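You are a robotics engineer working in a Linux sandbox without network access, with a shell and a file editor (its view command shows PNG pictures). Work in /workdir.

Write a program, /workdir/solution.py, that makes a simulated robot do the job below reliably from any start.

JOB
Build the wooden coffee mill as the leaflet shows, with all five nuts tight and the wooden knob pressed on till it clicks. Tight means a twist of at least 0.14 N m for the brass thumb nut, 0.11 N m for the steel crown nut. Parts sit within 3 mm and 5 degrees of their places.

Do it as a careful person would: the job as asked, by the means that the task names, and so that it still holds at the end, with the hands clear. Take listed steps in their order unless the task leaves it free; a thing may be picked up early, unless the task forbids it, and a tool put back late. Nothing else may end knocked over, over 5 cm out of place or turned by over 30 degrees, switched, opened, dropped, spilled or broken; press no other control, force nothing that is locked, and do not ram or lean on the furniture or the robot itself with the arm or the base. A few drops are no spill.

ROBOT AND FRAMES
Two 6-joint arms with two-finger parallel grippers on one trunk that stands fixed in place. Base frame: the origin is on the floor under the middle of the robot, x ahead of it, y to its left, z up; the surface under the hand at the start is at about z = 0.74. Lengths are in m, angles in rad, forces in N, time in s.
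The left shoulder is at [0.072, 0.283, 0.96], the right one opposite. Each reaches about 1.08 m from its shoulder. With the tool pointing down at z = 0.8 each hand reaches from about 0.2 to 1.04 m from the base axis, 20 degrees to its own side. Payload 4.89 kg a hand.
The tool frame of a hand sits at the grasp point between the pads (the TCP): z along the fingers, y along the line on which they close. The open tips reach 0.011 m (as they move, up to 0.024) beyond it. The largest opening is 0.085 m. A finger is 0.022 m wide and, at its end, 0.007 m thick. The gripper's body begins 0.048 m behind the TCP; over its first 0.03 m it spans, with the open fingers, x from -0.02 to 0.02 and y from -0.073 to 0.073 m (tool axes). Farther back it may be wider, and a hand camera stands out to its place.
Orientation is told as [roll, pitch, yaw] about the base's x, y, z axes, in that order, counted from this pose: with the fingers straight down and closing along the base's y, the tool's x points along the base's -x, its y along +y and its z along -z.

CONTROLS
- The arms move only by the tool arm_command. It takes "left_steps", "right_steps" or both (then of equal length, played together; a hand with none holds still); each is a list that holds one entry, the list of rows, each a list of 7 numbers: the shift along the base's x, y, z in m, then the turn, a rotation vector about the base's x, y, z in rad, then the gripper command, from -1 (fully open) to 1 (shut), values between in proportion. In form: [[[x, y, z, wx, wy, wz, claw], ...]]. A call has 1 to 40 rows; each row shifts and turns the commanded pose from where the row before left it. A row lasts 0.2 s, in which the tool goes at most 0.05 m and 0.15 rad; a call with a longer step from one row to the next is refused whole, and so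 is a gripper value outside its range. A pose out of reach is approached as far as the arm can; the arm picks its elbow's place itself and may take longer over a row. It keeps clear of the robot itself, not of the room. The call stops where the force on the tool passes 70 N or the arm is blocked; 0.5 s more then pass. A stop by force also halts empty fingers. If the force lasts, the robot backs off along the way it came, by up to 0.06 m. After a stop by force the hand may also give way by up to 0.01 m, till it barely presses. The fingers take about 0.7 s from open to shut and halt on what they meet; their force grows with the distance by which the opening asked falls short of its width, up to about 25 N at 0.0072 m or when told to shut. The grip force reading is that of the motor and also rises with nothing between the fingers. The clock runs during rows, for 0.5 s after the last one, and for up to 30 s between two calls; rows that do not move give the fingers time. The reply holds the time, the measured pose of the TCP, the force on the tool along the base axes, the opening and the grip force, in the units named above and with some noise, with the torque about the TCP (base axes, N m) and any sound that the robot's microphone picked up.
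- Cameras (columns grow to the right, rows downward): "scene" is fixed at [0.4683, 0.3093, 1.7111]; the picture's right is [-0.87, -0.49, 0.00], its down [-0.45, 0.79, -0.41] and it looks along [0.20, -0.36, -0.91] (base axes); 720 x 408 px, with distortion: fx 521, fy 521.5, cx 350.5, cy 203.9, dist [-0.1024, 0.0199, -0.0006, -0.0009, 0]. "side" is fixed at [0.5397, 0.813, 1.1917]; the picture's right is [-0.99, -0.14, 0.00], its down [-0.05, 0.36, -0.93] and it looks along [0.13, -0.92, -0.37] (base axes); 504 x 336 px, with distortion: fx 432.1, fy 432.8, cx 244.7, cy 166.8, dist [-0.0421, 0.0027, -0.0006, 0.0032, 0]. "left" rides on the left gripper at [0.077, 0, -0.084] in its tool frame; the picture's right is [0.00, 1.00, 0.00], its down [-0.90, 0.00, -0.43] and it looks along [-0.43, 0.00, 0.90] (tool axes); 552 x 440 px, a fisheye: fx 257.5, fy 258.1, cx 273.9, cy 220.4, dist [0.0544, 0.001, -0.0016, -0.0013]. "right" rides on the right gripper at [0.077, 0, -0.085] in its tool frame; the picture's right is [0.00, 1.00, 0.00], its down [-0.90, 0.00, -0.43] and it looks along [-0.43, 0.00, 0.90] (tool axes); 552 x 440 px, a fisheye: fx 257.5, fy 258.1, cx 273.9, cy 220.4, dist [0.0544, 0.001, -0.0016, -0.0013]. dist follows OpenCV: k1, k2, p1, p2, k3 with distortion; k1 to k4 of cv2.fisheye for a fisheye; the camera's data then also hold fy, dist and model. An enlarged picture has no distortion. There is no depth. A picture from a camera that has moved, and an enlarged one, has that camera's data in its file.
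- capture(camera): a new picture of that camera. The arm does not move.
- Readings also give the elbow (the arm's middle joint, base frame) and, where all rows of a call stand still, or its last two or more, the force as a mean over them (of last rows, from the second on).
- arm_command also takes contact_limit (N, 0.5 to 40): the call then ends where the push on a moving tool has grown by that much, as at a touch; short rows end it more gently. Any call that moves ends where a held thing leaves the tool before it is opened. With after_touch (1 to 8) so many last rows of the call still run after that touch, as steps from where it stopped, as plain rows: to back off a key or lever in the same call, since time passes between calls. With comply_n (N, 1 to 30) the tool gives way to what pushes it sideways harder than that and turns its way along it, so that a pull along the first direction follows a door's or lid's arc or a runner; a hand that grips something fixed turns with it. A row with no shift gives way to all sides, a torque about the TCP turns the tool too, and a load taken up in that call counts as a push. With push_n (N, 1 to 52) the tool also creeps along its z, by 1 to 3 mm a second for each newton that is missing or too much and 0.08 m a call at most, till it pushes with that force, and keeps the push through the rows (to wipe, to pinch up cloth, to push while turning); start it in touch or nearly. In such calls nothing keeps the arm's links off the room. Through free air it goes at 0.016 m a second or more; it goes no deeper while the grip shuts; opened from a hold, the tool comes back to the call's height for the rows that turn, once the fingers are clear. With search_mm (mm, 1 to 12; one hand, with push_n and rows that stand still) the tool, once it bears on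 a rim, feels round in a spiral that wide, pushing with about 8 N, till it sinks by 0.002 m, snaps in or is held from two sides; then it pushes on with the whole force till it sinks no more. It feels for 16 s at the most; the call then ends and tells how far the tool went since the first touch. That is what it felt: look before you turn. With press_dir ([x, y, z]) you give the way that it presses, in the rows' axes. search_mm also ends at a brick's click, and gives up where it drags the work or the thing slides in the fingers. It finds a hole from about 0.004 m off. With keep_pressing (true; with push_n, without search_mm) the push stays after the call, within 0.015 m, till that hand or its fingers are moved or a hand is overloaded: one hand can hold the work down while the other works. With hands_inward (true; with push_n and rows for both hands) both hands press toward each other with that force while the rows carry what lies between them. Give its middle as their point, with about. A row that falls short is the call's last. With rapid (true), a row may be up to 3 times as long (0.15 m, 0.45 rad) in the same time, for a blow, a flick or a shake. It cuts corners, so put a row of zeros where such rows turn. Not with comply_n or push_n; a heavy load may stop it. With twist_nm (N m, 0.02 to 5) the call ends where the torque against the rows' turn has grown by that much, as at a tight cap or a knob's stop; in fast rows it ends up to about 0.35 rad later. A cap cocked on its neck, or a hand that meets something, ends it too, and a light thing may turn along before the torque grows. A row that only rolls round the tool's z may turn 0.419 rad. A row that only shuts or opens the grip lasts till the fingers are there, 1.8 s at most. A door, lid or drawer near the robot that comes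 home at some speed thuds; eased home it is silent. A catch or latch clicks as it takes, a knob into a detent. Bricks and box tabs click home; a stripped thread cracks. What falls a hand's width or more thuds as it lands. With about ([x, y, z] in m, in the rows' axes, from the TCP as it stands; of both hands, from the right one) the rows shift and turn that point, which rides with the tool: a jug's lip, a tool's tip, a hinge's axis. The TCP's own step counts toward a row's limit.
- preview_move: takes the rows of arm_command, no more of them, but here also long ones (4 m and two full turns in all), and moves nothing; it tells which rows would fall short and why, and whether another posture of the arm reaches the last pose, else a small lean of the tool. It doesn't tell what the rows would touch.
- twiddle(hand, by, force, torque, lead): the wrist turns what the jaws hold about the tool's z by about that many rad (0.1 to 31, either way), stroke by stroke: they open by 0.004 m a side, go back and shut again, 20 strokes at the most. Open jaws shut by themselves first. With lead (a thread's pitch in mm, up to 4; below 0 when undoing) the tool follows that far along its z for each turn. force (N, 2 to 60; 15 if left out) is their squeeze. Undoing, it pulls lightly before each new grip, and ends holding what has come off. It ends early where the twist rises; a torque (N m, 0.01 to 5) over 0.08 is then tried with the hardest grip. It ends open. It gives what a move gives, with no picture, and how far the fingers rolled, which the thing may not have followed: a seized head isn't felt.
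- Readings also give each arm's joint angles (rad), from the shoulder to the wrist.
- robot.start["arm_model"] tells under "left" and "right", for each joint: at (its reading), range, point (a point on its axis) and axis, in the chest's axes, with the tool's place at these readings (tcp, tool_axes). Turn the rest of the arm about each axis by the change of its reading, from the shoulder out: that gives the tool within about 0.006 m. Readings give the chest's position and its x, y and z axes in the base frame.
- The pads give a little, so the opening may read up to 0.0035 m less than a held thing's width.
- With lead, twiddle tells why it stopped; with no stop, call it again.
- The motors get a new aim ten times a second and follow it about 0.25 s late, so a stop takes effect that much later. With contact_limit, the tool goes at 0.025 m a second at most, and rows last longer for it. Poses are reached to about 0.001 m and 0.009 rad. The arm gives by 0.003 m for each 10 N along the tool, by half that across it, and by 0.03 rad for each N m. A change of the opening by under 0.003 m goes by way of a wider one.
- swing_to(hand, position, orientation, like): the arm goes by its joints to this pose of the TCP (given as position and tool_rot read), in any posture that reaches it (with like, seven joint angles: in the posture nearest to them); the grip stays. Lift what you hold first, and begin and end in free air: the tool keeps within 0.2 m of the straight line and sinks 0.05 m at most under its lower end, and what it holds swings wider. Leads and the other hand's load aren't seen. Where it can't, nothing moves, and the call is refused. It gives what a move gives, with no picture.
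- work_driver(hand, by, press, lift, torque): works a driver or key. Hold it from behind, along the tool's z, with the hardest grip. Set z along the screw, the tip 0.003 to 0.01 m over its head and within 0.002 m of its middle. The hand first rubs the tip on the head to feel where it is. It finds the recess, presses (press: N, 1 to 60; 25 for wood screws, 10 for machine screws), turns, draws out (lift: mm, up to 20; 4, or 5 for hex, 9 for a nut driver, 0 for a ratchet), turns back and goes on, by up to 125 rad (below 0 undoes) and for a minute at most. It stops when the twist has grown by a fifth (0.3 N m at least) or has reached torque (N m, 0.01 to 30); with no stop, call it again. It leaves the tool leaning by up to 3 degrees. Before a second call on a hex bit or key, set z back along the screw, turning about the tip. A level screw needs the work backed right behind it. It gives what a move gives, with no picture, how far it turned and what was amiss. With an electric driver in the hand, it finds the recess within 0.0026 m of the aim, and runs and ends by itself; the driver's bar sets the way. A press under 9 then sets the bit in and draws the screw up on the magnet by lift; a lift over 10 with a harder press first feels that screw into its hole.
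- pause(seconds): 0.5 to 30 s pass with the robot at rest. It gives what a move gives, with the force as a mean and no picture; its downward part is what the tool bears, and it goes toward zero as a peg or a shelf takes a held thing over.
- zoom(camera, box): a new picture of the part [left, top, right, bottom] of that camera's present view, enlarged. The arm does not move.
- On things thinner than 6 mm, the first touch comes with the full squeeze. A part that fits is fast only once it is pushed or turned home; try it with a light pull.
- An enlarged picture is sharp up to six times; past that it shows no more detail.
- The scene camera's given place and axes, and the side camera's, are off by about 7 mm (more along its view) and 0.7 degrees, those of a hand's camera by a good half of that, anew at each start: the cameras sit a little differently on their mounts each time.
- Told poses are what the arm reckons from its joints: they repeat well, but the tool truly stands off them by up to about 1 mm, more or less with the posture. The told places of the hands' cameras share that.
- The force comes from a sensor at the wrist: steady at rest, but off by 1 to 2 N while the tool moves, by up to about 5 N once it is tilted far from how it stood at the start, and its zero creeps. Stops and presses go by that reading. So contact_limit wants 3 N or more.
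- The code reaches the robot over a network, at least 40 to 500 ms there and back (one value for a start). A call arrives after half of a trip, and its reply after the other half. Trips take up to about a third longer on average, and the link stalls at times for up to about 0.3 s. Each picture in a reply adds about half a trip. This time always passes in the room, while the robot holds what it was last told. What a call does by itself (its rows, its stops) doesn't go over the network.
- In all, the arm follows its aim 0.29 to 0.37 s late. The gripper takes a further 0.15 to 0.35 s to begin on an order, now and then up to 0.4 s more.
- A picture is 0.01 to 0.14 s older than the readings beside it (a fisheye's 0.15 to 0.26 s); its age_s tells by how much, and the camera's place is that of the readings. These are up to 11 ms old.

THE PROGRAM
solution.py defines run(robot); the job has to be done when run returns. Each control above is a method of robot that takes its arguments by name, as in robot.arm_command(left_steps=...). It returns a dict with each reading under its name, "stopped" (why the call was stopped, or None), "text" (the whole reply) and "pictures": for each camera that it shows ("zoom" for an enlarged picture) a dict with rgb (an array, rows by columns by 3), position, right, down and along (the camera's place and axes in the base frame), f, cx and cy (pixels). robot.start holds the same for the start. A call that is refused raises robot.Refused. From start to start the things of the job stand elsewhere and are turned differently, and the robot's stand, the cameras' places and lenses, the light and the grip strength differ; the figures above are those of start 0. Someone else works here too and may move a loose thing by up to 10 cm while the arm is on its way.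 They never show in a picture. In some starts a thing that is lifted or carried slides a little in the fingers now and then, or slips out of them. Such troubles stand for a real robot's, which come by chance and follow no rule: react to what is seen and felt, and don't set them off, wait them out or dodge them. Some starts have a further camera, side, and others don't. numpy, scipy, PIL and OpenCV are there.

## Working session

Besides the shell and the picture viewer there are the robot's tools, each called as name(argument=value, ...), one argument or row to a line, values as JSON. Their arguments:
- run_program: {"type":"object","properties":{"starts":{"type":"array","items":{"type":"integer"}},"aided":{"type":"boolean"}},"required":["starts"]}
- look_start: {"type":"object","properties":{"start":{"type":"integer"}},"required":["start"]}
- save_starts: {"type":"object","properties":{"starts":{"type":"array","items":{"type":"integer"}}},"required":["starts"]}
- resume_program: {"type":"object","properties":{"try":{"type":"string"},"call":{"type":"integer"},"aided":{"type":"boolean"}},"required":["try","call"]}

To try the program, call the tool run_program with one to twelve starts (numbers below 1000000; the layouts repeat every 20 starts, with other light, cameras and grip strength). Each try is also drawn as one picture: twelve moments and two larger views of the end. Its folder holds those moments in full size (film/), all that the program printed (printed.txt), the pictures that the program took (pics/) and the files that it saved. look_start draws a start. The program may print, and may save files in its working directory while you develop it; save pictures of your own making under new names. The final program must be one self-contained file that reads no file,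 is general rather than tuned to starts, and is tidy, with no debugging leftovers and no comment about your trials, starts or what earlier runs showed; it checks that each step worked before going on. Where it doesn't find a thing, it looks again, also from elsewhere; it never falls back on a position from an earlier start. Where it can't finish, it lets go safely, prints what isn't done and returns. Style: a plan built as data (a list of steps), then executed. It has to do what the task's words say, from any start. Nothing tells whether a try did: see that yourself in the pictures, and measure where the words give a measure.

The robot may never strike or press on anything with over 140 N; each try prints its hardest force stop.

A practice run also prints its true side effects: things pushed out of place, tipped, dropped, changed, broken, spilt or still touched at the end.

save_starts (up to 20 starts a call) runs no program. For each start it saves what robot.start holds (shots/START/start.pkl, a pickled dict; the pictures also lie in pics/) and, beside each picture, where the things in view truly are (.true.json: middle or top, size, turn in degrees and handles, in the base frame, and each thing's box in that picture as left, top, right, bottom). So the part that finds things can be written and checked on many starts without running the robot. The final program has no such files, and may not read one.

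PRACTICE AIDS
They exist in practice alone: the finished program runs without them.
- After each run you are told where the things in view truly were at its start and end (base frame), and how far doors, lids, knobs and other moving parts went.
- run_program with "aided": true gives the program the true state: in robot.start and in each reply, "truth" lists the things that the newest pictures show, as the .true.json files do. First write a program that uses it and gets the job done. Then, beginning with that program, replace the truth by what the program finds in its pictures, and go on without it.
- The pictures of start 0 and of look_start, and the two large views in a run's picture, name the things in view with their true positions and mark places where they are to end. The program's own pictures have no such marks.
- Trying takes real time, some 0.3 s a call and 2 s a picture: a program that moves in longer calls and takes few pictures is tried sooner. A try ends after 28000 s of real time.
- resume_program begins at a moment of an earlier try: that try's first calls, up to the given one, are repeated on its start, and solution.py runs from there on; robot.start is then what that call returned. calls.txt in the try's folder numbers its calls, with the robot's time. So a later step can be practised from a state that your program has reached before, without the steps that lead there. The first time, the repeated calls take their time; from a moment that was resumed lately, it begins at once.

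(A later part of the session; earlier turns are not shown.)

```bash
cd /workdir; cat dev/p4_search.py dev/p5_bench.py
```

```text
# ---------------------------------------------------------------- finding things

def level_maps(views, corner, shape, step, z):
    """What the views show on a level grid at height z: edge directions (complex doubled angles), tints and edge strengths."""
    maps, cover = np.zeros((*shape, 4), np.float32), np.full((*shape, 1), 1e-9, np.float32)
    grid = np.array([[0.0, step, corner[0]], [step, 0.0, corner[1]], [0.0, 0.0, z]])
    for view in views:
        lens = np.array([[view.f, 0.0, view.centre[0]], [0.0, view.f, view.centre[1]], [0.0, 0.0, 1.0]])
        warp = lens @ view.camera.R.T @ (grid - np.outer(view.camera.p, (0, 0, 1)))
        rows, columns = view.rgb.shape[:2]
        seen = np.array([[0, 0, 1], [columns, 0, 1], [columns, rows, 1], [0, rows, 1]]) @ np.linalg.inv(warp).T
        seen = seen[:, :2] / seen[:, 2:]
        left, top = np.clip(seen.min(0), 0, shape[::-1]).astype(int)
        right, bottom = np.clip(seen.max(0), 0, shape[::-1]).astype(int)
        if right - left < 8 or bottom - top < 8:
            continue

        def laid(image):
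            return cv2.warpPerspective(image, warp @ [[1, 0, left], [0, 1, top], [0, 0, 1]], (right - left, bottom - top),
                                       flags=cv2.INTER_LINEAR | cv2.WARP_INVERSE_MAP, borderMode=cv2.BORDER_REPLICATE)

        pixels = step * view.f / (view.camera.p[2] - z)
        image = laid(cv2.GaussianBlur(view.logarithm, (0, 0), max(0.6 * pixels, 0.8)))
        field = doubled_angles(*(cv2.Sobel(image, cv2.CV_32F, *order) * 0.3 for order in ((0, 1), (1, 0))))
        unrest = np.hypot(field[..., 0], field[..., 1])
        field -= 0.7 * cv2.GaussianBlur(field, (0, 0), 3.0)
        inward = np.minimum.outer(*(np.minimum(np.arange(n), np.arange(n)[::-1]) for n in (rows, columns)))
        weight = laid(np.float32(inward / 50) ** 4)[..., None]
        maps[top:bottom, left:right] += np.dstack([field, laid(view.tint()), unrest]) * weight
        cover[top:bottom, left:right] += weight
    maps /= cover
    return maps[..., 0] + 1j * maps[..., 1], maps[..., 2], maps[..., 3]


def search(views, kind, area, z, step, yaws=None, count=1):
    """Scores and upright poses, best first, at which a kind agrees with the views within area (x0, x1, y0, y1)."""
    if yaws is None:
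        yaws = np.arange(0.0, kind.period, 1.5 * step / kind.radius) if kind.period else [0.0]
    half = math.ceil((1.08 * kind.radius + 0.005) / step) + 1
    size = [round((area[k + 1] - area[k]) / step) + 1 for k in (0, 2)]
    shape = tuple(fft.next_fast_len(length + 2 * half) for length in size)
    corner = np.array([area[0], area[2]]) - half * step
    layers = []
    for height in set(kind.outline.points[:, 2]):
        edges = kind.outline.only(kind.outline.points[:, 2] == height)
        wanted = -(edges.tangents[:, 0] + 1j * edges.tangents[:, 1]) ** 2 / len(kind.outline)
        layers.append((level_maps(views, corner, shape, step, z + height)[0], edges.points, wanted, 2))
    if kind.calm is not None:
        layers.append((level_maps(views, corner, shape, step, z + kind.calm[0, 2])[2], kind.calm, -0.5 / len(kind.calm), 0))
    if kind.tints:
        tint = level_maps(views, corner, shape, step, z + kind.skin[0, 2])[1]
        (low, high), around = kind.tints, kind.surroundings()
        layers.append((np.interp(tint, (low - 0.1, low + 0.1, high, high + 0.2), (0, 1, 1, 0)), kind.skin, 0.3 / len(kind.skin), 0))
        layers.append((np.interp(tint, (0.1, 0.3), (0, 1)), around, -0.3 / len(around), 0))
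    layers = [(fft.fft2(image.astype(np.complex64)), *rest) for image, *rest in layers]
    best, best_yaw = np.full(size, -1.0, np.float32), np.zeros(size)
    for yaw in yaws:
        product = 0.0
        for spectrum, points, weights, order in layers:
            kernel = np.zeros((2 * half + 1, 2 * half + 1), np.complex64)
            cells = np.rint(points @ rot_z(yaw)[:2].T / step).astype(int) + half
            np.add.at(kernel, tuple(cells.T), weights * np.exp(1j * order * yaw))
            product += spectrum * fft.fft(fft.fft(kernel, shape[0], 0), shape[1], 1).conj()
        score = fft.ifft2(product).real[:size[0], :size[1]]
        best_yaw[score > best] = yaw
        best = np.maximum(best, score)
    found = []
    for _ in range(count):
        i, j = np.unravel_index(best.argmax(), best.shape)
        found.append((float(best[i, j]), Pose.level((area[0] + i * step, area[2] + j * step, z), best_yaw[i, j])))
        cv2.circle(best, (int(j), int(i)), max(half // 2, round(0.015 / step)), -1.0, -1)
    return found


def locate(view, kind, guess, reach, turn=0.0):
    """The score and the exact pose of a kind in a view, within reach (m) and turn (rad) of a guess."""
    step = float(np.clip(kind.radius / 25, 0.00015, 0.001))
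    turns = math.ceil(turn / min(0.05, 1.5 * step / kind.radius)) if kind.period else 0
    yaws = guess.yaw + np.linspace(-turn, turn, 2 * turns + 1) * (turns > 0)
    x, y, z = guess.p
    score, pose = search([view], kind, (x - reach, x + reach, y - reach, y + reach), z, step, yaws)[0]
    freedom = (0.003, 0.003, 0.0, 0.0, 0.0, 0.05 if turns else 0.0)
    return score, fit_outline([view], kind.fine, pose, freedom, np.geomspace(1.4 * step + 0.0001, 0.2 * step + 0.0002, 4))[0]


def padded(points, margin):
    """Points around the given ones, that much farther out on each side."""
    return np.vstack([np.reshape(points, (-1, 3)) + (a * margin, b * margin, 0.0) for a in (-1, 0, 1) for b in (-1, 0, 1)])


# ---------------------------------------------------------------- what stands where

WORK_AREA = (0.22, 1.04, -0.5, 0.44)
MAP_CORNER, MAP_STEP, MAP_SHAPE = np.array([0.1, -0.7]), 0.002, (600, 700)
TALLEST = 0.27
MARGINS = (0.002, 0.006, 0.014)


def map_cells(points):
    """Columns and rows of the bench's maps at points."""
    return (np.asarray(points)[..., 1::-1] - MAP_CORNER[::-1]) / MAP_STEP


def paint(image, places, value):
    cv2.fillConvexPoly(image, cv2.convexHull(np.rint(places).astype(np.int32)), value)


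def disc(radius):
    return cv2.getStructuringElement(cv2.MORPH_ELLIPSE, (2 * round(radius / MAP_STEP) + 1,) * 2)


def overlap(relief, points):
    """How deep points lie under a map of heights; below zero where they are clear of it."""
    return float((sample(relief, map_cells(points)) - points[:, 2]).max())


class Thing:
    """A part at a place, which is given in the axes of the thing that it rests on, if it rests on one."""

    def __init__(self, kind, place, base=None):
        self.kind, self.place, self.base = kind, place, base
        self.screwed = 0.0

    @property
    def pose(self):
        return self.base.pose * self.place if self.base else self.place

    def put(self, pose):
        self.place = self.base.pose.inverse() * pose if self.base else pose

    @property
    def top(self):
        return self.pose.p + UP * self.kind.height

    def covers(self, point):
        hull = cv2.convexHull(np.float32(self.pose(self.kind.foot)[:, :2]))
        return cv2.pointPolygonTest(hull, (float(point[0]), float(point[1])), True) > -0.004


class Bench:
    """The mill, the parts that are still loose, and a map of whatever else stands on the table."""

    def __init__(self):
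        self.mill = None
        self.loose, self.mounted, self.doubts = [], [], []
        self.clutter = np.zeros(MAP_SHAPE, np.float32)

    @property
    def things(self):
        return [self.mill] * bool(self.mill) + self.mounted + self.loose

    @property
    def covered(self):
        return any(thing.kind is PLATE for thing in self.mounted)

    def first(self, kind):
        """The part of a kind that is mounted, or the first that is."""
        return next(thing for thing in self.things if thing.kind is kind)

    def all_loose(self, kind):
        things = [thing for thing in self.loose if thing.kind is kind]
        if not things:
            raise Mishap(f"no {kind.name} is to be seen")
        return things

    def identify(self, views, in_hand):
        """Finds the mill and the loose parts in a survey. A large part that is found rules out others in its place."""
        used = [thing.kind for thing in self.mounted] + in_hand
        self.loose = []
        for kind in LOOSE_KINDS:
            if kind is DRAWER:
                self.identify_mill(views)
            wanted = (4 if kind is NUT else 1) - used.count(kind)
            others = self.loose + [self.mill] * (kind not in (RACK, PLATE))
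            self.loose += [Thing(kind, pose) for pose in self.candidates(views, kind, others)[:wanted]] if wanted else []
        for rack in [thing for thing in self.loose if thing.kind is RACK]:
            self.loose += [Thing(kind, Pose(place), rack) for kind, places in IN_THE_RACK.items()
                           for place in places[used.count(kind):]]
        self.map_clutter(views)

    def identify_mill(self, views):
        kind = COVERED_MILL if self.covered else FRAME
        found = self.candidates(views, kind, self.loose)
        if not found:
            raise Mishap("the frame is not to be seen")
        self.mill = self.mill or Thing(FRAME, found[0])
        yaw = self.mill.pose.yaw
        self.mill.place = Pose.level(found[0].p, yaw + wrap(found[0].yaw - yaw, kind.period))

    def candidates(self, views, kind, others):
        """Free places that look like a kind, best first. Those that a close look did not bear out come later."""
        found = search(views, kind, WORK_AREA, TABLE, 0.0015 if kind.period else 0.001, count=14)
        found = [(score - 0.3 * sum(doubted is kind and flat(pose.p - point) < 0.015 for doubted, point in self.doubts), pose)
                 for score, pose in found if score > 0.1 and not any(thing.covers(pose.p) for thing in others)]
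        return [pose for _, pose in sorted(found, key=lambda entry: -entry[0])]

    def map_clutter(self, views):
        """Maps where no view shows the bare table. A patch may be as high as a board that leans back over it would be."""
        cells = np.dstack(np.meshgrid(*(np.arange(n) for n in MAP_SHAPE), indexing="ij"))
        ground = np.dstack([MAP_CORNER + MAP_STEP * cells, np.full(MAP_SHAPE, TABLE)])
        taken, bare = np.zeros(MAP_SHAPE, bool), np.zeros(MAP_SHAPE, bool)
        for view in views:
            verdict = np.where(view.tint() > 0.14, 1, -1).astype(np.float32)
            for thing in self.things:
                body = thing.pose(np.vstack([thing.kind.foot, thing.kind.foot + UP * thing.kind.height]))
                if flat(thing.pose.p - view.camera.p) < 0.5:
                    paint(verdict, view.project(padded(body, 0.007)), 0.0)
            seen = sample(verdict, view.project(ground))
            taken, bare = taken | (seen > 0.5), bare | (seen < -0.5)
        mask = cv2.morphologyEx(np.uint8(taken & ~bare), cv2.MORPH_OPEN, disc(0.004))
        mask = cv2.morphologyEx(mask, cv2.MORPH_CLOSE, disc(0.008))
        depth = np.zeros(MAP_SHAPE, np.float32)
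        for row in range(1, MAP_SHAPE[0]):
            depth[row] = (depth[row - 1] + MAP_STEP) * mask[row]
        self.clutter = mask * (TABLE + np.minimum(0.015 + 1.7 * depth, TALLEST))

    def reliefs(self, without=None):
        """Maps of the heights of the known things and of the clutter, each widened by the margins."""
        known = np.zeros(MAP_SHAPE, np.float32)
        for thing in sorted(self.things, key=lambda thing: thing.top[2]):
            if thing is not without:
                paint(known, map_cells(thing.pose(thing.kind.foot)), float(thing.top[2]))
        return [[cv2.dilate(heights, disc(margin)) for margin in MARGINS] for heights in (known, self.clutter)]
```

```bash
cd /workdir; sed -n 1,260p dev/p6_steps.py
```

```text
# ---------------------------------------------------------------- how parts are handled

LEANS = (0.0, 0.12, 0.2, 0.3, 0.4)
LOOKING_HEIGHT = 0.13
OVERTRAVEL = 0.005
STROKE = 5.8


@dataclass(frozen=True)
class Grip:
    """A part's width, the height of the fingertips over its underside, and the openings for taking and leaving it.

    holds lists the places (x, y, yaw) of the hand on the part.
    """
    width: float
    tips: float
    opening: float
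    release: float
    holds: tuple = ((0.0, 0.0, 0.0),)

    def hand_poses(self, lean):
        along = Pose((0.0, 0.0, finger_length(self.width)))
        return [Pose.leaning((x, y, self.tips + 0.011 * math.sin(lean)), yaw, lean) * along for x, y, yaw in self.holds]


@dataclass(frozen=True)
class Fitting:
    """A part, its seat on the frame or on another part, and how far over the seat it first meets the mill.

    mark is what the part is aimed at; without one it is aimed by the posts. A part that is centred ends on the mill's axis,
    wherever its mark leans. One that is sideways points at the hand that is going to steady the crank.
    """
    kind: Kind
    grip: Grip
    seat: Pose
    entry: float
    mark: Kind = None
    on: Kind = FRAME
    centred: bool = False
    sideways: bool = False
    clicks: bool = False


@dataclass(frozen=True)
class Screwing:
    """How the nut that was put on last is tightened: its grip, the height at which it ends, and the torque."""
    grip: Grip
    mark: Kind
    height: float
    torque: float
    steadied: bool = False


@dataclass
class Load:
    """A thing in a hand, and its pose in the hand's axes."""
    thing: Thing
    grip: Grip
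    held: Pose
    reference: View = None


def effort(hand, pose, rise):
    """How ill a pose, and the way up from it, suits an arm."""
    stretch, roll = max(hand.stretch(pose), hand.stretch(pose.shifted(z=rise))), abs(hand.roll(pose))
    if stretch > LONGEST_STRETCH or roll > WIDEST_ROLL:
        return math.inf
    return 0.15 * roll + 8 * max(0.0, roll - 2.6) + 25 * max(0.0, stretch - 0.78) + 8 * max(0.0, -hand.sign * pose.p[1] - 0.03)


def crowding(reliefs, points):
    """How near points come to known things and, counting less, to clutter."""
    return sum(trust * weight * math.tanh(max(0.0, overlap(relief, points) + margin) / 0.01)
               for trust, widened in zip((1.0, 0.5), reliefs) for relief, margin, weight in zip(widened, MARGINS, (12, 4, 1)))


def overhang(kind, held):
    """How far a camera has to go beyond a mark to see it past the part in its hand."""
    return max(0.0, -0.057 - held(kind.foot)[:, 0].min())


class Builder:
    """Both hands at the bench. Its steps raise a Mishap where their check fails."""

    def __init__(self, robot):
        self.robot, self.bench = robot, Bench()
        self.hands = [Hand(robot, "left"), Hand(robot, "right")]
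        self.worker, self.surveys, self.views = None, 0, []

    # ---- getting about

    def clear_height(self, hand, poses):
        """The lowest height at which a hand and its load pass over everything in all of these poses."""
        known, clutter = self.bench.reliefs()
        relief = np.maximum(np.maximum(known[-1], clutter[-1]), TABLE + 0.012)
        body = hand_shell(round(hand.opening, 2))
        if hand.load:
            body = np.vstack([body, hand.load.held(hand.load.thing.kind.foot)])
        return [pose.p[2] + overlap(relief, pose(body)) + 0.018 for pose in poses]

    def travel(self, hand, goal):
        """Up, across at a clear height, and down."""
        start = hand.aim
        z = max(start.p[2], goal.p[2])
        z = max(z, *self.clear_height(hand, hand.between(start.at_height(z), goal.at_height(z), np.linspace(0, 1, 40))))
        hand.move(start.at_height(z), goal.at_height(z), goal)

    def park(self, hand):
        if flat(hand.pose.p - hand.home.p) > 0.01 or abs(hand.pose.p[2] - hand.home.p[2]) > 0.01:
            self.travel(hand, hand.home)

    def other(self, hand):
        return self.hands[hand is self.hands[0]]

    def engage(self, hand):
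        """Makes room for a hand to work."""
        self.park(self.other(hand))
        self.worker = hand

    def nearest_hand(self, point):
        return min(self.hands, key=lambda hand: flat(point - hand.base))

    def hover(self, hand, point, height, yaw, turns=(0.0,)):
        """Brings a camera over a point, as straight over it and as low as the reach and the things around allow."""
        wanted = [hand.camera_at(point + UP * height, yaw + turn) for turn in turns]
        heights = self.clear_height(hand, [hand.within_reach(pose) for pose in wanted])
        poses = [hand.within_reach(pose.at_height(max(pose.p[2], z))) for pose, z in zip(wanted, heights)]
        costs = [30 * flat(pose.p - ideal.p) + 8 * (pose.p[2] - ideal.p[2]) + 0.15 * abs(turn) + 50 * (abs(hand.roll(pose)) > WIDEST_ROLL)
                 for pose, ideal, turn in zip(poses, wanted, turns)]
        self.travel(hand, poses[int(np.argmin(costs))])

    # ---- looking

    def survey(self):
        """Pictures the table tile by tile, each time from other places, and takes stock of it."""
        left, right = self.hands
        offset = np.array([-0.04, 0.08 * (-1) ** self.surveys, 0.0]) * (self.surveys > 0)
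        self.surveys, self.views = self.surveys + 1, []
        rows = [(0.37, 0.39, 0.0), (0.63, 0.62, 0.0), (0.89, 0.72, 0.25)]
        for hand, y, tiles in ((left, 0.27, rows), (right, -0.03, rows), (right, -0.33, rows[::-1])):
            self.engage(hand)
            for x, camera_x, lean in tiles:
                self.travel(hand, hand.within_reach(hand.camera_at(offset + (camera_x, y, TABLE + 0.43), 0.0, lean)))
                self.views.append((hand, hand.look(padded((x, y, TABLE), 0.165))))
        self.take_stock()

    def take_stock(self):
        for hand, view in self.views:
            view.camera = view.hand_pose * hand.mount
            usual = np.median([other.table_warmth for owner, other in self.views if owner is hand])
            view.table_warmth = min(view.table_warmth, usual + 0.02)
        self.bench.identify([view for _, view in self.views], [hand.load.thing.kind for hand in self.hands if hand.load])

    def calibrate(self, side):
        """Finds how a camera really sits on its hand, from pictures of one nut with the hand in many poses."""
        hand = next(hand for hand in self.hands if hand.side == side)
        nut = min(self.bench.all_loose(NUT),
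                  key=lambda nut: flat(nut.pose.p - hand.base) + 3 * max(0.0, 0.15 - flat(nut.pose.p - self.bench.mill.pose.p)))
        self.engage(hand)
        heading, top, seen = hand.heading(Pose(nut.top)), nut.top, []
        for roll, x, y, z in ((2.5, 0, 0, 0), (1.3, 0, 0, 0.1), (1.3, 0, 0, 0), (0, 0, 0.06, 0), (0, -0.06, 0, 0), (0, 0, -0.06, 0),
                              (-1.3, 0, 0, 0), (-1.3, 0, 0, 0.1), (-2.5, 0, 0, 0)):
            self.hover(hand, top + rot_z(heading) @ (x, y, 0.0), 0.17 + z, heading + roll)
            view = hand.look(padded(top, 0.032))
            score, pose = locate(view, NUT, nut.pose, 0.016)
            if score < 0.5:
                self.bench.doubts.append((NUT, nut.pose.p))
                raise Mishap("the nut is not where it was seen")
            seen.append((view, view.project(pose.p + UP * NUT.height)))

        def misses(change):
            point = top + (change[6], change[7], 0.0)
            for view, _ in seen:
                view.camera = view.hand_pose * hand.told_mount.nudged(change[:6])
            return np.concatenate([(view.project(point) - uv) / view.scale(point) / 0.0002 for view, uv in seen]
                                  + [change[:3] / 0.005, change[3:6] / 0.01])

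        fit = least_squares(misses, np.zeros(8), x_scale=1e-3)
        if np.abs(fit.fun[:-6]).max() > 5:
            raise Mishap("the pictures of the nut do not agree")
        hand.mount = hand.told_mount.nudged(fit.x[:6])

    def examine(self, hand, thing, yaw):
        """Measures a loose thing from close above, and makes sure that it is what the survey took it for."""
        kind = thing.kind
        reach, turn = (0.003, 0.0) if thing.base else (0.012 + 0.2 * kind.radius, kind.period / 2)
        for _ in range(2):
            before = thing.pose
            self.hover(hand, thing.top, max(LOOKING_HEIGHT, 2.4 * kind.radius), yaw, np.arange(-5, 7) * FULL / 12)
            view = hand.look(padded(before(kind.outline.points), reach + 0.006))
            score, pose = locate(view, kind, before, reach, turn)
            if score < kind.least_score:
                self.bench.doubts.append((kind, before.p))
                raise Mishap(f"the {kind.name} is not where it was seen")
            thing.put(pose)
            if flat(pose.p - before.p) < 0.005:
                break

    def find_front(self):
        """Turns the frame's axes so that its white label is at the front."""
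        mill = self.bench.mill
        hand = self.nearest_hand(mill.pose.p)
        self.engage(hand)
        self.examine(hand, mill, hand.heading(mill.pose))
        contrasts = []
        for pose in (mill.pose, mill.pose.turned(HALF)):
            strip = pose(np.dstack([*np.meshgrid(np.linspace(-0.028, 0.028, 141), np.linspace(-0.064, -0.056, 21)), np.full((21, 141), 0.004)]))
            self.hover(hand, pose((0.0, -0.075, 0.0)), 0.2, hand.pose.yaw, np.arange(-5, 7) * FULL / 12)
            view = hand.look(padded(strip[::20, ::140], 0.01))
            ripple = np.abs(np.diff(sample(view.logarithm.min(2), view.project(strip)), axis=1)).mean(0)
            contrasts.append(ripple[40:100].mean() - np.r_[ripple[:30], ripple[-30:]].mean())
        self.contrasts = contrasts
        if max(contrasts) < 2 * min(contrasts) + 0.004:
            raise Mishap("the frame's label is not to be made out")
        mill.put(mill.pose.turned(HALF * int(np.argmax(contrasts))))

    def sight(self, hand, thing, mark, yaw):
        """Measures the mill, and then the mark under a thing's place, from straight above. Gives the pose that the mark asks for."""
        mill = self.bench.mill
        if mark:
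            focus = thing.pose.at_height(TABLE + mark.height).p
            near = np.abs(mill.pose(COVERED_MILL.outline.points) - focus)[:, :2].max(1) < 0.085
            landmark, turn = Kind("mill", COVERED_MILL.outline.only(near), FULL), 0.0
        else:
            landmark, turn = POSTS, round(wrap(yaw - mill.pose.yaw) / QUARTER) * QUARTER
            focus = mill.pose.turned(turn)((-STUD_SPAN, 0.0, POSTS.height))
        ahead = overhang(thing.kind, hand.load.held) if hand.load else 0.0
        self.hover(hand, focus + rot_z(yaw) @ (ahead, 0.0, 0.0), LOOKING_HEIGHT, yaw)
        view = hand.look(padded(mill.pose.turned(turn)(landmark.outline.points), 0.014))
        score, pose = locate(view, landmark, mill.pose.turned(turn), 0.012, 0.15)
        if score < 0.25:
            raise Mishap("the mill is not where it was seen")
        mill.put(pose.turned(-turn))
        if not mark:
            return thing.pose
        guess, reach = thing.pose.at_height(TABLE), 0.005 if thing.base is mill else 0.014
        view = hand.look(padded(guess(mark.outline.points), reach + 0.006))
        return locate(view, mark, guess, reach, mark.period / 2)[1].at_height(thing.pose.p[2])

    # ---- taking and mounting

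    def seat_of(self, fitting):
        seat = self.bench.first(fitting.on).pose * fitting.seat
        return Pose.level(seat.p, self.other(self.nearest_hand(seat.p)).sign * QUARTER) if fitting.sideways else seat

    def choose(self, fitting, thing):
        """The hand, its pose on the part, the part's axes and its seat that need least effort and leave most room."""
        kind, reliefs, shell = fitting.kind, self.bench.reliefs(without=thing), hand_shell(fitting.grip.opening)
        options = []
        for hand, lean in itertools.product(self.hands, LEANS):
            for hold in fitting.grip.hand_poses(lean):
                takes = [(effort(hand, pose * hold, 0.05) + crowding(reliefs, (pose * hold)(shell)), pose) for pose in kind.alike(thing.pose)]
                take, pose = min(takes, key=operator.itemgetter(0))
                leave, seat = min(((effort(hand, seat * hold, fitting.entry + 0.015), seat) for seat in kind.alike(self.seat_of(fitting))),
                                  key=operator.itemgetter(0))
                cost = take + leave + 2 * (lean > 0) + 8 * lean + 40 * overhang(kind, hold.inverse()) + 0.4 * (hand is not self.worker)
                options.append((cost, hand, hold, pose, seat))
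        cost, *choice = min(options, key=operator.itemgetter(0))
```

```bash
cd /workdir; sed -n 261,480p dev/p6_steps.py; cat dev/p7_plan.py
```

```text
        if cost == math.inf:
            raise Mishap(f"the {kind.name} is out of reach")
        return choice

    def fetch(self, fitting):
        """Takes a part up. Gives the hand that holds it and the part as it is to sit."""
        thing, grip, measured_by = self.bench.all_loose(fitting.kind)[0], fitting.grip, []
        hand, hold, pose, seat = self.choose(fitting, thing)
        while hand not in measured_by:
            self.engage(hand)
            hand.set_opening(grip.opening)
            for each in filter(None, (thing.base, thing)):
                self.examine(hand, each, (pose * hold).yaw)
            measured_by.append(hand)
            hand, hold, pose, seat = self.choose(fitting, thing)
        self.engage(hand)
        thing.put(pose)
        self.reach_down(hand, pose * hold, max(thing.top[2] + 0.008, TABLE + 0.045))
        hand.set_opening(0.0)
        if not hand.holds(grip.width):
            hand.set_opening(grip.opening)
            raise Mishap(f"the fingers did not close on the {thing.kind.name}")
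        seen, due = hand.pose.inverse() * pose, hold.inverse()
        pitch = math.atan2(seen.R[0, 2], seen.R[2, 2]) - math.atan2(due.R[0, 2], due.R[2, 2])
        hand.load = Load(thing, grip, Pose((seen.p[0], due.p[1], seen.p[2]), rot_vec([0.0, pitch, 0.0]) @ due.R))
        self.bench.loose.remove(thing)
        hand.load.reference = self.glance(hand)
        hand.move(hand.aim.shifted(z=0.025), step=0.01)
        self.check_load(hand)
        base = self.bench.first(fitting.on)
        return hand, Thing(fitting.kind, base.pose.inverse() * seat, base)

    def reach_down(self, hand, goal, free_height):
        """Brings open fingers down to a pose, by feel from where their tips pass a height."""
        rise = max(0.01, free_height - goal.p[2] + finger_length(hand.opening))
        self.travel(hand, goal.shifted(z=rise))
        hand.settle(goal.shifted(z=min(rise, 0.045)), np.zeros((1, 3)), 0.0006)
        if hand.feel((0.0, 0.0, goal.p[2] - hand.aim.p[2]), 4, 0.005) and hand.pose.p[2] > goal.p[2] + 0.002:
            raise Mishap("the fingers came down on something")

    def glance(self, hand):
        """A picture of the part in a hand, in the hand's axes."""
        view = hand.look(padded((hand.pose * hand.load.held)(hand.load.thing.kind.outline.points), 0.008))
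        view.camera = hand.mount
        return view

    def check_load(self, hand):
        if not hand.holds(hand.load.grip.width):
            raise Mishap(f"the {hand.load.thing.kind.name} has slipped from the fingers")

    def mount(self, fitting):
        hand, thing = self.fetch(fitting)
        for attempt in range(3):
            mouth = self.sight(hand, thing, fitting.mark, (thing.pose * hand.load.held.inverse()).yaw)
            if not fitting.centred:
                thing.put(mouth)
            self.check_load(hand)
            self.glance(hand)
            if self.lower(hand, fitting, mouth, thing.pose, groping=attempt > 0):
                break
            hand.move(hand.aim.at_height((mouth * hand.load.held.inverse()).p[2] + fitting.entry + 0.01), step=0.01)
        else:
            raise Mishap(f"the {fitting.kind.name} does not go into its seat")
        self.bench.mounted.append(thing)
        self.let_go(hand)

    def lower(self, hand, fitting, mouth, seat, groping):
        """Lowers the part in a hand through the mouth into its seat. Tells whether it got there."""
        held = hand.load.held
        above, goal = mouth.shifted(z=fitting.entry + 0.003) * held.inverse(), seat * held.inverse()
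        self.travel(hand, above.shifted(z=0.01))
        hand.settle(above, held(ring(0.0 if fitting.mark else STUD_SPAN, 0.0, 4)), 0.00035)
        self.check_load(hand)
        way, heard = goal.p - above.p - UP * OVERTRAVEL, ""

        def seated():
            return "snap" in heard if fitting.clicks else hand.pose.p[2] - goal.p[2] < min(0.003, 0.55 * fitting.entry)

        for limit in (4, 6):
            hand.feel(way * (goal.p[2] - OVERTRAVEL - hand.aim.p[2]) / way[2], limit, 0.002)
            heard += hand.reply["text"]
            if seated():
                break
        if groping and not seated() and hand.holds(fitting.grip.width):
            hand.send([STILL] * 2, push_n=6, search_mm=3, press_dir=[0.0, 0.0, -1.0])
            heard += hand.reply["text"]
        self.check_load(hand)
        return seated()

    def let_go(self, hand):
        hand.set_opening(hand.load.grip.release)
        hand.load = None
        hand.move(hand.aim.shifted(z=0.03), step=0.012)

    # ---- tightening

    def tighten(self, screwing):
        """Spins the last nut down with a light grip until it seats, and then draws it to its torque."""
        nut, grip = self.bench.mounted[-1], screwing.grip
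        if screwing.steadied:
            hand = self.hands[int(self.bench.first(CRANK).pose.R[1, 0] > 0)]
        else:
            hand = min(self.hands, key=lambda hand: flat(nut.pose.p - hand.base) + 0.1 * (hand is not self.worker))
        self.engage(hand)
        hand.set_opening(grip.opening)
        axis = Pose((*nut.pose.p[:2], TABLE + screwing.height))
        axis.p[:2] = self.sight(hand, nut, screwing.mark, hand.heading(axis)).p[:2]
        self.reach_down(hand, axis.turned(hand.heading(axis)) * grip.hand_poses(0.0)[0], nut.top[2] + 0.005)
        if screwing.steadied:
            self.steady_crank(self.other(hand))
        self.spin_down(hand, nut, grip)
        for _ in range(3):
            hand.read(self.robot.twiddle(hand=hand.side, by=6, force=15, torque=screwing.torque, lead=1.0))
            hand.aim, hand.claw = hand.pose, 1 - 2 * hand.opening / WIDEST
            if "rose to the torque" in (hand.reply["stopped"] or ""):
                break
        else:
            raise Mishap(f"the {nut.kind.name} does not come tight")
        if screwing.steadied:
            hand.set_opening(grip.width - 0.004)
            hand.spin(0.17, twist_nm=0.05)
            hand.set_opening(grip.opening)
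            self.withdraw(self.other(hand))
        hand.move(hand.aim.shifted(z=0.03), step=0.015)

    def spin_down(self, hand, nut, grip):
        """Strokes of nearly a whole turn. A nut that sticks before its thread is used up is eased back first."""
        for _ in range(13):
            hand.spin(STROKE / 2 - hand.roll(hand.pose))
            hand.set_opening(grip.width - 0.0035)
            angle, stuck = hand.spin(-STROKE, twist_nm=0.06)
            nut.screwed -= angle
            if stuck and nut.screwed < 28:
                nut.screwed -= hand.spin(min(1.5, -angle))[0]
                stuck = False
            hand.set_opening(grip.release)
            if stuck:
                return
        raise Mishap(f"the {nut.kind.name} does not run down its thread")

    def steady_crank(self, hand):
        """Puts two fingers loosely astride the crank's arm, from beyond its end, so that the spindle cannot spin."""
        crank = self.bench.first(CRANK).pose
        goal = Pose.leaning(crank((0.055, 0.0, 0.0)), crank.yaw + HALF, 0.96) * Pose((0.0, 0.0, finger_length(0.02)))
        hand.set_opening(0.024)
        self.travel(hand, goal * Pose((0.0, 0.0, 0.14)))
        hand.move(goal * Pose((0.0, 0.0, 0.05)), step=0.03)
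        if hand.feel(goal.p - hand.aim.p, 4, 0.005) and np.linalg.norm(goal.p - hand.pose.p) > 0.004:
            raise Mishap("the fingers did not get round the crank")
        hand.set_opening(0.016)

    def withdraw(self, hand):
        """Draws an empty hand out along its fingers and parks it."""
        if hand.opening < 0.024 and hand.pose.R[2, 2] < 0.8:
            hand.set_opening(0.024)
        hand.move(hand.aim * Pose((0.0, 0.0, 0.03)), step=0.015)
        hand.move(hand.aim * Pose((0.0, 0.0, 0.11 * (hand.pose.R[2, 2] < 0.8))))
        self.park(hand)

    # ---- finishing

    def turn_crank(self, grip):
        """Leads the crank by its knob to where the leaflet shows it, and a little back, so that it is free on the square."""
        mill, crank, knob = (self.bench.first(kind) for kind in (FRAME, CRANK, KNOB))
        hand = self.worker if flat(mill.pose.p - self.worker.base) < 0.72 else self.nearest_hand(mill.pose.p)
        self.engage(hand)
        hand.set_opening(grip.opening)
        for _ in range(3):
            seen = self.sight(hand, knob, KNOB_ON_CRANK, hand.heading(knob.pose))
            arm = seen.p - mill.pose.p
            crank.put(Pose.level(crank.pose.p, math.atan2(arm[1], arm[0])))
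            knob.put(seen)
            angle = wrap(mill.pose.yaw - crank.pose.yaw)
            if abs(angle) < 0.05:
                return
            start = Pose.level(seen.p, hand.heading(seen) - angle / 2) * grip.hand_poses(0.0)[0]
            self.reach_down(hand, start, knob.top[2] + 0.005)
            hand.set_opening(grip.width - 0.004)
            beyond = angle + math.copysign(0.06, angle)
            arc = [Pose.level(mill.pose.p, a) * Pose(-mill.pose.p) * start
                   for a in np.r_[np.linspace(0.0, beyond, math.ceil(abs(beyond) / 0.07) + 1), beyond, angle]]
            stop = hand.send([a.twist_to(b) for a, b in zip(arc, arc[1:])] + [STILL])
            hand.set_opening(grip.release)
            hand.move(hand.aim.shifted(z=0.03), step=0.015)
            crank.put(crank.pose.turned(angle))
            if stop:
                raise Mishap(f"the crank does not turn freely: {stop}")
        raise Mishap("the crank does not stay where it is turned")

    def stand_clear(self):
        for hand in self.hands:
            self.park(hand)

    def put_back(self, hand):
        """Sets the part in a hand down where it was taken from."""
        goal = hand.load.thing.pose * hand.load.held.inverse()
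        self.travel(hand, goal.shifted(z=0.045))
        hand.settle(goal.shifted(z=0.03), hand.load.held.p[None], 0.0005)
        hand.feel((0.0, 0.0, -0.03 - OVERTRAVEL), 4, 0.003)
        self.let_go(hand)

    def free_hands(self):
        """Leaves both hands empty and parked, whatever they were doing."""
        for hand in sorted(self.hands, key=lambda hand: hand.pose.R[2, 2]):
            if hand.load and hand.holds(hand.load.grip.width):
                self.put_back(hand)
            hand.load = None
            if hand.pose.p[2] < hand.home.p[2] - 0.05:
                self.withdraw(hand)
        self.stand_clear()


# ---------------------------------------------------------------- the plan

def seat_at(z, x=0.0, y=0.0, turn=0.0):
    return Pose.level((0.0, 0.0, z), turn) * Pose((x, y, 0.0))


def wall(turn):
    return Fitting(PANEL, Grip(0.006, 0.051, 0.02, 0.014), seat_at(0.014, y=-0.045, turn=turn), 0.069)


def thumb_nut(corner):
    fitting = Fitting(NUT, Grip(0.022, 0.004, 0.034, 0.031), seat_at(0.1, STUD_SPAN, STUD_SPAN, corner * QUARTER), 0.008, STUD)
    return [(f"put thumb nut {corner + 1} on its stud", Builder.mount, fitting),
            (f"tighten thumb nut {corner + 1}", Builder.tighten, Screwing(Grip(0.0225, 0.0045, 0.034, 0.031), NUT_ON_STUD, 0.094, 0.2))]


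KNOB_GRIP = Grip(0.0255, 0.012, 0.038, 0.036)

PLAN = [
    ("look over the table", Builder.survey),
    ("calibrate the left camera", Builder.calibrate, "left"),
    ("calibrate the right camera", Builder.calibrate, "right"),
    ("find the parts", Builder.take_stock),
    ("find the frame's front", Builder.find_front),
    ("put the drawer in", Builder.mount,
     Fitting(DRAWER, Grip(0.058, 0.022, 0.072, 0.068, ((0.0, 0.01, QUARTER), (0.0, 0.01, -QUARTER))), seat_at(0.014, y=-0.0135), 0.069)),
    ("put the right wall in", Builder.mount, wall(QUARTER)),
    ("put the back wall in", Builder.mount, wall(HALF)),
    ("put the left wall in", Builder.mount, wall(-QUARTER)),
    ("put the front rail in", Builder.mount, Fitting(RAIL, Grip(0.006, 0.0135, 0.02, 0.014), seat_at(0.058, y=-0.045), 0.025)),
    ("put the top plate on", Builder.mount,
     Fitting(PLATE, Grip(0.0435, 0.002, 0.058, 0.056, ((0.0, 0.0352, 0.0), (0.0, -0.0352, 0.0))), seat_at(0.084), 0.024)),
    *(step for corner in (0, 2, 1, 3) for step in thumb_nut(corner)),
    ("put the ring burr in", Builder.mount, Fitting(BURR, Grip(0.048, 0.017, 0.06, 0.058), seat_at(0.078), 0.016, PLATE_HOLE)),
    ("put the spindle in", Builder.mount,
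     Fitting(SPINDLE, Grip(0.007, 0.0875, 0.02, 0.02), seat_at(0.076), 0.026, BURR_FLANGE, sideways=True)),
    ("put the hopper on", Builder.mount, Fitting(HOPPER, Grip(0.02, 0.03, 0.032, 0.03), seat_at(0.094), 0.091, SHAFT, centred=True)),
    ("put the spacer on", Builder.mount, Fitting(SPACER, Grip(0.018, 0.002, 0.03, 0.026), seat_at(0.134), 0.051, SHAFT)),
    ("put the grind wheel on", Builder.mount, Fitting(WHEEL, Grip(0.04, 0.0015, 0.052, 0.048), seat_at(0.146), 0.039, SHAFT)),
    ("put the lock ring on", Builder.mount, Fitting(LOCK, Grip(0.026, 0.0015, 0.038, 0.034), seat_at(0.154), 0.031, SHAFT)),
    ("put the crank on", Builder.mount,
     Fitting(CRANK, Grip(0.02, 0.002, 0.032, 0.028, ((0.0, 0.0, 0.0), (0.0, 0.0, HALF))), seat_at(0.163), 0.022, SQUARE, sideways=True)),
    ("put the crown nut on", Builder.mount, Fitting(CROWN, Grip(0.0235, 0.0015, 0.035, 0.032), seat_at(0.181), 0.004, THREAD)),
    ("tighten the crown nut", Builder.tighten, Screwing(Grip(0.023, 0.002, 0.035, 0.032), CROWN_ON_SPINDLE, 0.175, 0.16, steadied=True)),
    ("press the knob on", Builder.mount, Fitting(KNOB, KNOB_GRIP, seat_at(0.002, CRANK_THROW), 0.024, PIN, on=CRANK, clicks=True)),
    ("turn the crank to the side", Builder.turn_crank, KNOB_GRIP),
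    ("stand clear", Builder.stand_clear),
]
ATTEMPTS = 5


def perform(builder, title, action, *arguments):
    """Does a step. After a mishap the hands are freed, the table is looked over anew, and the step is begun again."""
    for attempt in range(ATTEMPTS):
        try:
            if attempt:
                builder.free_hands()
                builder.survey()
            action(builder, *arguments)
            return True
        except (Mishap, builder.robot.Refused) as trouble:
            print(f"{title}: {trouble}")
    return False


def run(robot):
    builder = Builder(robot)
    for index, step in enumerate(PLAN):
        if not perform(builder, *step):
            perform(builder, "let go", Builder.free_hands)
            print("Not done:", "; ".join(title for title, *_ in PLAN[index:]))
            return
    print("The coffee mill is built.")
```

```bash
cd /workdir; cat dev/dbg.py dev/mock.py dev/tools.py dev/lg.sh dev/sh.py; cat my/stock.py; ls runs; ls my | head -100
```

```text
import pickle as _pk, io as _io, os as _os, time as _time
np.set_printoptions(precision=4,suppress=True,linewidth=170)
_look=Hand.look; TAG=['']; CALLS=[0]
def _look2(self,*a,**k):
    v=_look(self,*a,**k)
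    _pk.dump(dict(side=self.side,tag=TAG[0],hp=v.hand_pose.p,hR=v.hand_pose.R,mp=self.mount.p,mR=self.mount.R,f=v.f,cx=v.centre[0],cy=v.centre[1],
        jpg=cv2.imencode('.png',v.rgb)[1],t=self.reply['time'],opening=self.opening),open(f'v{CALLS[0]:04d}.pkl','wb'))
    return v
Hand.look=_look2
_send=Hand.send
def _send2(self,rows,**k):
    r=_send(self,rows,**k)
    e=np.r_[self.pose.p-self.aim.p,Rotation.from_matrix(self.pose.R@self.aim.R.T).as_rotvec()]*1000
    LOG.write(f'      err {e.round(1)}\n')
    return r
Hand.send=_send2
class Spy:
    """Counts and logs the calls."""
    def __init__(s,robot): s._r=robot; s.start=robot.start; s.Refused=robot.Refused; s.truth=robot.start.get('truth')
    def __getattr__(s,name):
        f=getattr(s._r,name)
        def g(**k):
            t0=_time.time(); r=f(**k); CALLS[0]+=1
            if r.get('truth'): s.truth=r['truth']
            side='left' if 'left_steps' in k else 'right' if 'right_steps' in k else k.get('hand')
            if side:
                o={a:b for a,b in k.items() if 'steps' not in a and a!='hand'}
                extra=[l for l in r['text'].split('\n') if l.strip() and l not in str(r['stopped']) and not l.startswith(('left_','right_','time','chest','left j','right j','truth'))]
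                F=r.get(side+'_mean force',r[side+'_contact_force'])
                LOG.write(f"#{CALLS[0]} {TAG[0]} t={r['time']} ({_time.time()-t0:.1f}s) {name} {side} {o or ''} p={r[side+'_position']} r={r[side+'_tool_rot']} F={F} T={r[side+'_torque']} w={r[side+'_opening']} g={r[side+'_grasp_force']} {'STOP '+str(r['stopped']).replace('the force on the tool changed by as much as was asked','touch').replace("; the commanded pose now lies on the row's line, as far along as the tool got",'') if r['stopped'] else ''} {' | '.join(extra)}\n"); LOG.flush()
            return r
        return g
class _Log:
    f=None
    def write(s,t):
        s.f=s.f or open('log.txt','w'); s.f.write(t)
    def flush(s): s.f.flush()
LOG=_Log()
def note(*a):
    t=' '.join(str(x) for x in a); LOG.write('   '+t+'\n'); LOG.flush()
def save_state(state,robot,name):
    class P(_pk.Pickler):
        def persistent_id(s,o):
            if o is robot: return ('robot',)
            if isinstance(o,type) and globals().get(o.__name__) is o: return ('g',o.__name__)
            if isinstance(o,Kind): return ('g',[k for k,v in globals().items() if v is o][0])
    P(open(f'state_{CALLS[0]:04d}_{name}.pkl','wb')).dump((state,CALLS[0]))
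def load_state(robot,path):
    class U(_pk.Unpickler):
        def persistent_load(s,i): return robot if i[0]=='robot' else globals()[i[1]]
    state,CALLS[0]=U(open(path,'rb')).load()
    return state
exec(open('/workdir/dev/tools.py').read())
KN={k.name:k for k in (FRAME,*LOOSE_KINDS)}
class Mock:
    class Refused(Exception): pass
    def __init__(s,i):
        s.start=pickle.load(open(f'/workdir/shots/{i}/start.pkl','rb')); s.r=dict(s.start); s.t=0; s.width=0; s.spun=0; s.calls=0; s.pics=0; s.warn=set()
    def zoom(s,camera,box):
        s.pics+=1
        if min(box[2]-box[0],box[3]-box[1])<24: s.warn.add('box')
        return dict(pictures=dict(zoom=dict(rgb=np.zeros((16,16,3)),f=600,cx=8,cy=8)))
    def twiddle(s,hand,**k): s.spun=0; s.t+=15; return dict(s.r,stopped='the twist at the wrist rose to the torque asked for')
    def arm_command(s,**k):
        side='left' if 'left_steps' in k else 'right'; h=[h for h in B.hands if h.side==side][0]; rows=k[side+'_steps'][0]; s.calls+=1
        assert 1<=len(rows)<=40,len(rows)
        p=h.aim; stop=None; roll=h.roll(p)
        for r in rows:
            r=np.array(r); rolling=np.linalg.norm(np.cross(r[3:6],p.R[:,2]))<1e-3 and not r[:3].any()
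            assert np.linalg.norm(r[:3])<=0.05 and np.linalg.norm(r[3:6])<=(0.419 if rolling else 0.15),r
            p=p.nudged(r[:6]); s.t+=0.2
            if h.stretch(p)>0.8135: s.warn.add(f'{TITLE} stretch {h.stretch(p):.3f}')
            roll+=wrap(h.roll(p)-roll)
            if abs(roll)>3.02: s.warn.add(f'{TITLE} roll')
        if 'twist_nm' in k and rows[0][5]<0:
            s.spun+=5.8
            if s.spun>38: stop='twist'
        w=max((1-rows[-1][6])*0.0425,s.width if rows[-1][6]>0.99 else 0); s.t+=0.8
        s.r=dict(s.r,stopped=stop,text='heard: snap',**{side+'_position':p.p,side+'_tool_rot':Rotation.from_matrix(p.R).as_euler('xyz'),side+'_opening':w}); return s.r
def locate(view,kind,guess,reach,turn=0): return 0.9,guess
def identify(self,views,in_hand):
    L,self.clutter=pickle.load(open(f'/workdir/my/stock{I}.pkl','rb'))
    th=[Thing(KN[n],Pose.level(p,y)) for n,p,y in L]; self.mill=th[0]; self.loose=th[1:]
    self.loose+=[Thing(k,Pose(p),th[1]) for k,ps in IN_THE_RACK.items() for p in ps]
Bench.identify=identify
_ch=Builder.choose
def ch(self,f,t):
    c=_ch(self,f,t); hand,hold,pose,seat=c; R.width=f.grip.width
    rel=self.bench.reliefs(without=t); g=pose*hold
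    CH[TITLE]=(hand.side[0],round(math.acos(min(1,hold.R[2,2])),2),round(crowding(rel,g(hand_shell(f.grip.opening))),1),round(effort(hand,g,0.05),1),round(effort(hand,seat*hold,f.entry+0.015),1),f.kind.name)
    return c
Builder.choose=ch
_hv=Builder.hover
def hv(self,hand,point,height,*a):
    _hv(self,hand,point,height,*a); c=(hand.pose*hand.mount).p
    if flat(c-point)>0.015 or c[2]-point[2]>height+0.06: R.warn.add(f'{TITLE[4:]} look off {flat(c-point):.2f} h {c[2]-point[2]:.2f}')
Builder.hover=hv
for I in map(int,sys.argv[1:]):
    R=Mock(I); B=Builder(R); CH={}
    for TITLE,action,*a in PLAN:
        try: action(B,*a)
        except Mishap as e:
            if 'label' not in str(e): print(I,TITLE,e); break
    print(I,f't={R.t:.0f} calls={R.calls} pics={R.pics}',''.join(c[0] for c in CH.values()),[c for c in CH.values() if c[1]>0 or c[2]>1.2 or max(c[3:5])>1.2],sorted(R.warn),flush=True)
import pickle,sys,json,glob,os
exec(''.join(open(f).read() for f in sorted(glob.glob('/workdir/dev/p[0-9]_*.py'))))
exec(open('/workdir/dev/truth.py').read())
np.set_printoptions(precision=4,suppress=True,linewidth=160)
def mount(x): return Pose(x[:3],rot_vec(x[3:6]))
def load(path,E=None):
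    d=json.load(open(path[:-4]+'.json')); d['rgb']=cv2.imread(path)[:,:,::-1].copy(); return View(d,E)
def rect(v,pose,half,res,ex=(1,0,0),ey=(0,1,0),grid=0.005,gain=1.0):
    hx,hy=(half,half) if np.isscalar(half) else half
    xs=np.arange(-hx,hx,res); ys=np.arange(hy,-hy,-res)
    X,Y=np.meshgrid(xs,ys); P=pose(X[...,None]*np.array(ex)+Y[...,None]*np.array(ey))
    im=np.clip(sample(v.rgb,v.project(P))*float(gain),0,255).astype(np.uint8).copy()
    if grid:
        for g in np.arange(-int(hx/grid),int(hx/grid)+1):
            for h in np.arange(-int(hy/grid),int(hy/grid)+1):
                cv2.circle(im,(int(round((g*grid+hx)/res)),int(round((hy-h*grid)/res))),1,(255,0,0) if g==0 or h==0 else (0,255,0),-1)
    return im
def draw(v,O,im=None,col=(0,255,0),gain=1.0):
    im=np.clip(v.rgb*float(gain),0,255).astype(np.uint8) if im is None else im
    for u in v.project(O.points):
        if 0<=u[0]<im.shape[1]-1 and 0<=u[1]<im.shape[0]-1: im[int(round(u[1])),int(round(u[0]))]=col; im[int(round(u[1])),int(round(u[0]))+1 if u[0]<im.shape[1]-2 else 0]=col
    return im
def sheet(path,ims,cols,labels=None):
    h=max(i.shape[0] for i in ims); w=max(i.shape[1] for i in ims); rows=-(-len(ims)//cols)
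    M=np.zeros((rows*h,cols*w,3),np.uint8)
    for k,i in enumerate(ims):
        i=np.ascontiguousarray(i).copy()
        if labels: cv2.putText(i,str(labels[k]),(3,13),0,0.45,(255,255,0),1)
        M[k//cols*h:k//cols*h+i.shape[0],k%cols*w:k%cols*w+i.shape[1]]=i
    cv2.imwrite(path,M[:,:,::-1])
def tri(obs):
    def res(x): return np.concatenate([(v.project(x)-np.array(uv))/v.scale(x) for v,uv in obs])
    s=least_squares(res,[0.7,0,0.78]); return s.x,np.abs(s.fun).max()
def onz(v,uv,z):
    d=v.camera.R@np.r_[(np.array(uv)-v.centre)/v.f,1]; return v.camera.p+d*(z-v.camera.p[2])/d[2]
def lv(path,mnt=None):
    d=pickle.load(open(path,'rb')); v=View(dict(rgb=cv2.imdecode(d['jpg'],1),f=d['f'],cx=d['cx'],cy=d['cy']),Pose(d['hp'],d['hR']),mnt[d['side']] if mnt else Pose(d['mp'],d['mR'])); v.d=d; v.n=int(os.path.basename(path)[1:-4]); return v
def lvs(run,mnt=None): return [lv(p,mnt) for p in sorted(glob.glob(f'/workdir/runs/{run}*/v*.pkl'))]

def survey_views(i): return [lv(p) for p in sorted(glob.glob(f'/workdir/runs/0*_start{i}/v*.pkl')) if p.split('/')[3][:3] in('008','009','010')]
def mosaic(views,area=(0.28,1.12,-0.52,0.40),step=0.002,z=TABLE):
    xs=np.arange(area[1],area[0],-step); ys=np.arange(area[3],area[2],-step)
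    P=np.dstack([*np.meshgrid(xs,ys,indexing='ij'),np.full((len(xs),len(ys)),z)])
    out=np.zeros((*P.shape[:2],3)); W=np.full(P.shape[:2],1e-9)
    for v in views:
        uv=v.project(P); r,c=v.rgb.shape[:2]
        w=np.clip(np.minimum(np.minimum(uv[...,0],c-1-uv[...,0]),np.minimum(uv[...,1],r-1-uv[...,1])),0,None)**6
        out+=sample(cv2.GaussianBlur(v.rgb,(0,0),1),uv)*w[...,None]; W+=w
    return np.clip(out/W[...,None],0,255).astype(np.uint8)
_sv=survey_views
def survey_views(i):
    vs=_sv(i)
    for side in ('left','right'):
        own=[v for v in vs if v.d['side']==side]; m=np.median([v.table_warmth for v in own])
        for v in own: v.table_warmth=min(v.table_warmth,m+0.02)
    return vs
#!/bin/bash
# compact log viewer: lg.sh run [from] [to]
python3 - "$@" <<'P'
import sys,re,glob
f=glob.glob(f'/workdir/runs/{sys.argv[1]}*/log.txt')[0]; a=int(sys.argv[2]) if len(sys.argv)>2 else 0; b=int(sys.argv[3]) if len(sys.argv)>3 else 10**9
n=0; out=[]
for l in open(f):
    l=l.rstrip()
    m=re.match(r'#(\d+)',l)
    if m: n=int(m.group(1))
    if not a<=n<=b: continue
    l=re.sub(r' T=\[[^]]*\]','',l) if 'twiddle' not in l and len(sys.argv)<5 else l
    l=l.replace('arm_command ','').replace(', ',',').replace("'contact_limit': ",'cl').replace('stopped in row','row').replace(' hand): ',')')
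    l=re.sub(r' +',' ',l)
    if l.startswith(' err') and out: out[-1]+=' e'+l[4:].replace('[ ','[')
    else: out.append(l)
print('\n'.join(out))
P
exec(open('/workdir/dev/tools.py').read())
run=sys.argv[1]; cols=int(sys.argv[2]); size=int(sys.argv[3]); ns=[int(a) for a in sys.argv[4:]]
vs=[lv(p) for p in sorted(glob.glob(f'/workdir/runs/{run}*/v*.pkl')) if not ns or int(os.path.basename(p)[1:-4]) in ns]
def g(v):
    im=v.rgb[::-1,::-1].astype(float); im=255*(im/max(120,np.percentile(im,99.5)))**0.8
    return cv2.resize(np.clip(im,0,255).astype(np.uint8),(size,size),interpolation=cv2.INTER_AREA)
sheet('/workdir/my/m.png',[g(v) for v in vs],cols,[f"{v.n} {v.d['tag']}" for v in vs])
exec(open('/workdir/dev/tools.py').read())
for i in map(int,sys.argv[1:]):
    vs=survey_views(i); b=Bench(); T={t['name']:t for t in truth(i)}
    f=T['mill frame']; b.identify_mill=lambda v:setattr(b,'mill',Thing(FRAME,Pose.level([*f['centre'][:2],TABLE],math.radians(f['yaw']))))
    b.identify(vs,[])
    pickle.dump(([(x.kind.name,x.pose.p,x.pose.yaw) for x in b.things if not x.base],b.clutter),open(f'my/stock{i}.pkl','wb'))
002_start0
003_start0
004_start0
005_start0
006_start0
007_start0
008_start0
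008_start10
008_start8
009_start1
009_start11
009_start12
009_start13
009_start14
009_start2
009_start3
009_start4
009_start5
009_start6
009_start7
009_start9
010_start15
010_start16
010_start17
010_start18
010_start19
011_start0
012_start0
013_start0
014_start0
015_start0
016_start0
017_start0
018_start0
019_start0
020_start0
A.pkl
A.png
B.pkl
B.png
a.py
b.py
leaf_all.png
leaf_full.png
m.png
m2.png
m3.png
m4.png
scenes0.png
scenes1.png
scenes2.png
scenes3.png
stock.py
stock0.pkl
stock1.pkl
stock10.pkl
stock11.pkl
stock12.pkl
stock13.pkl
stock14.pkl
stock15.pkl
stock16.pkl
stock17.pkl
stock18.pkl
stock19.pkl
stock2.pkl
stock3.pkl
stock4.pkl
stock5.pkl
stock6.pkl
stock7.pkl
stock8.pkl
stock9.pkl
```

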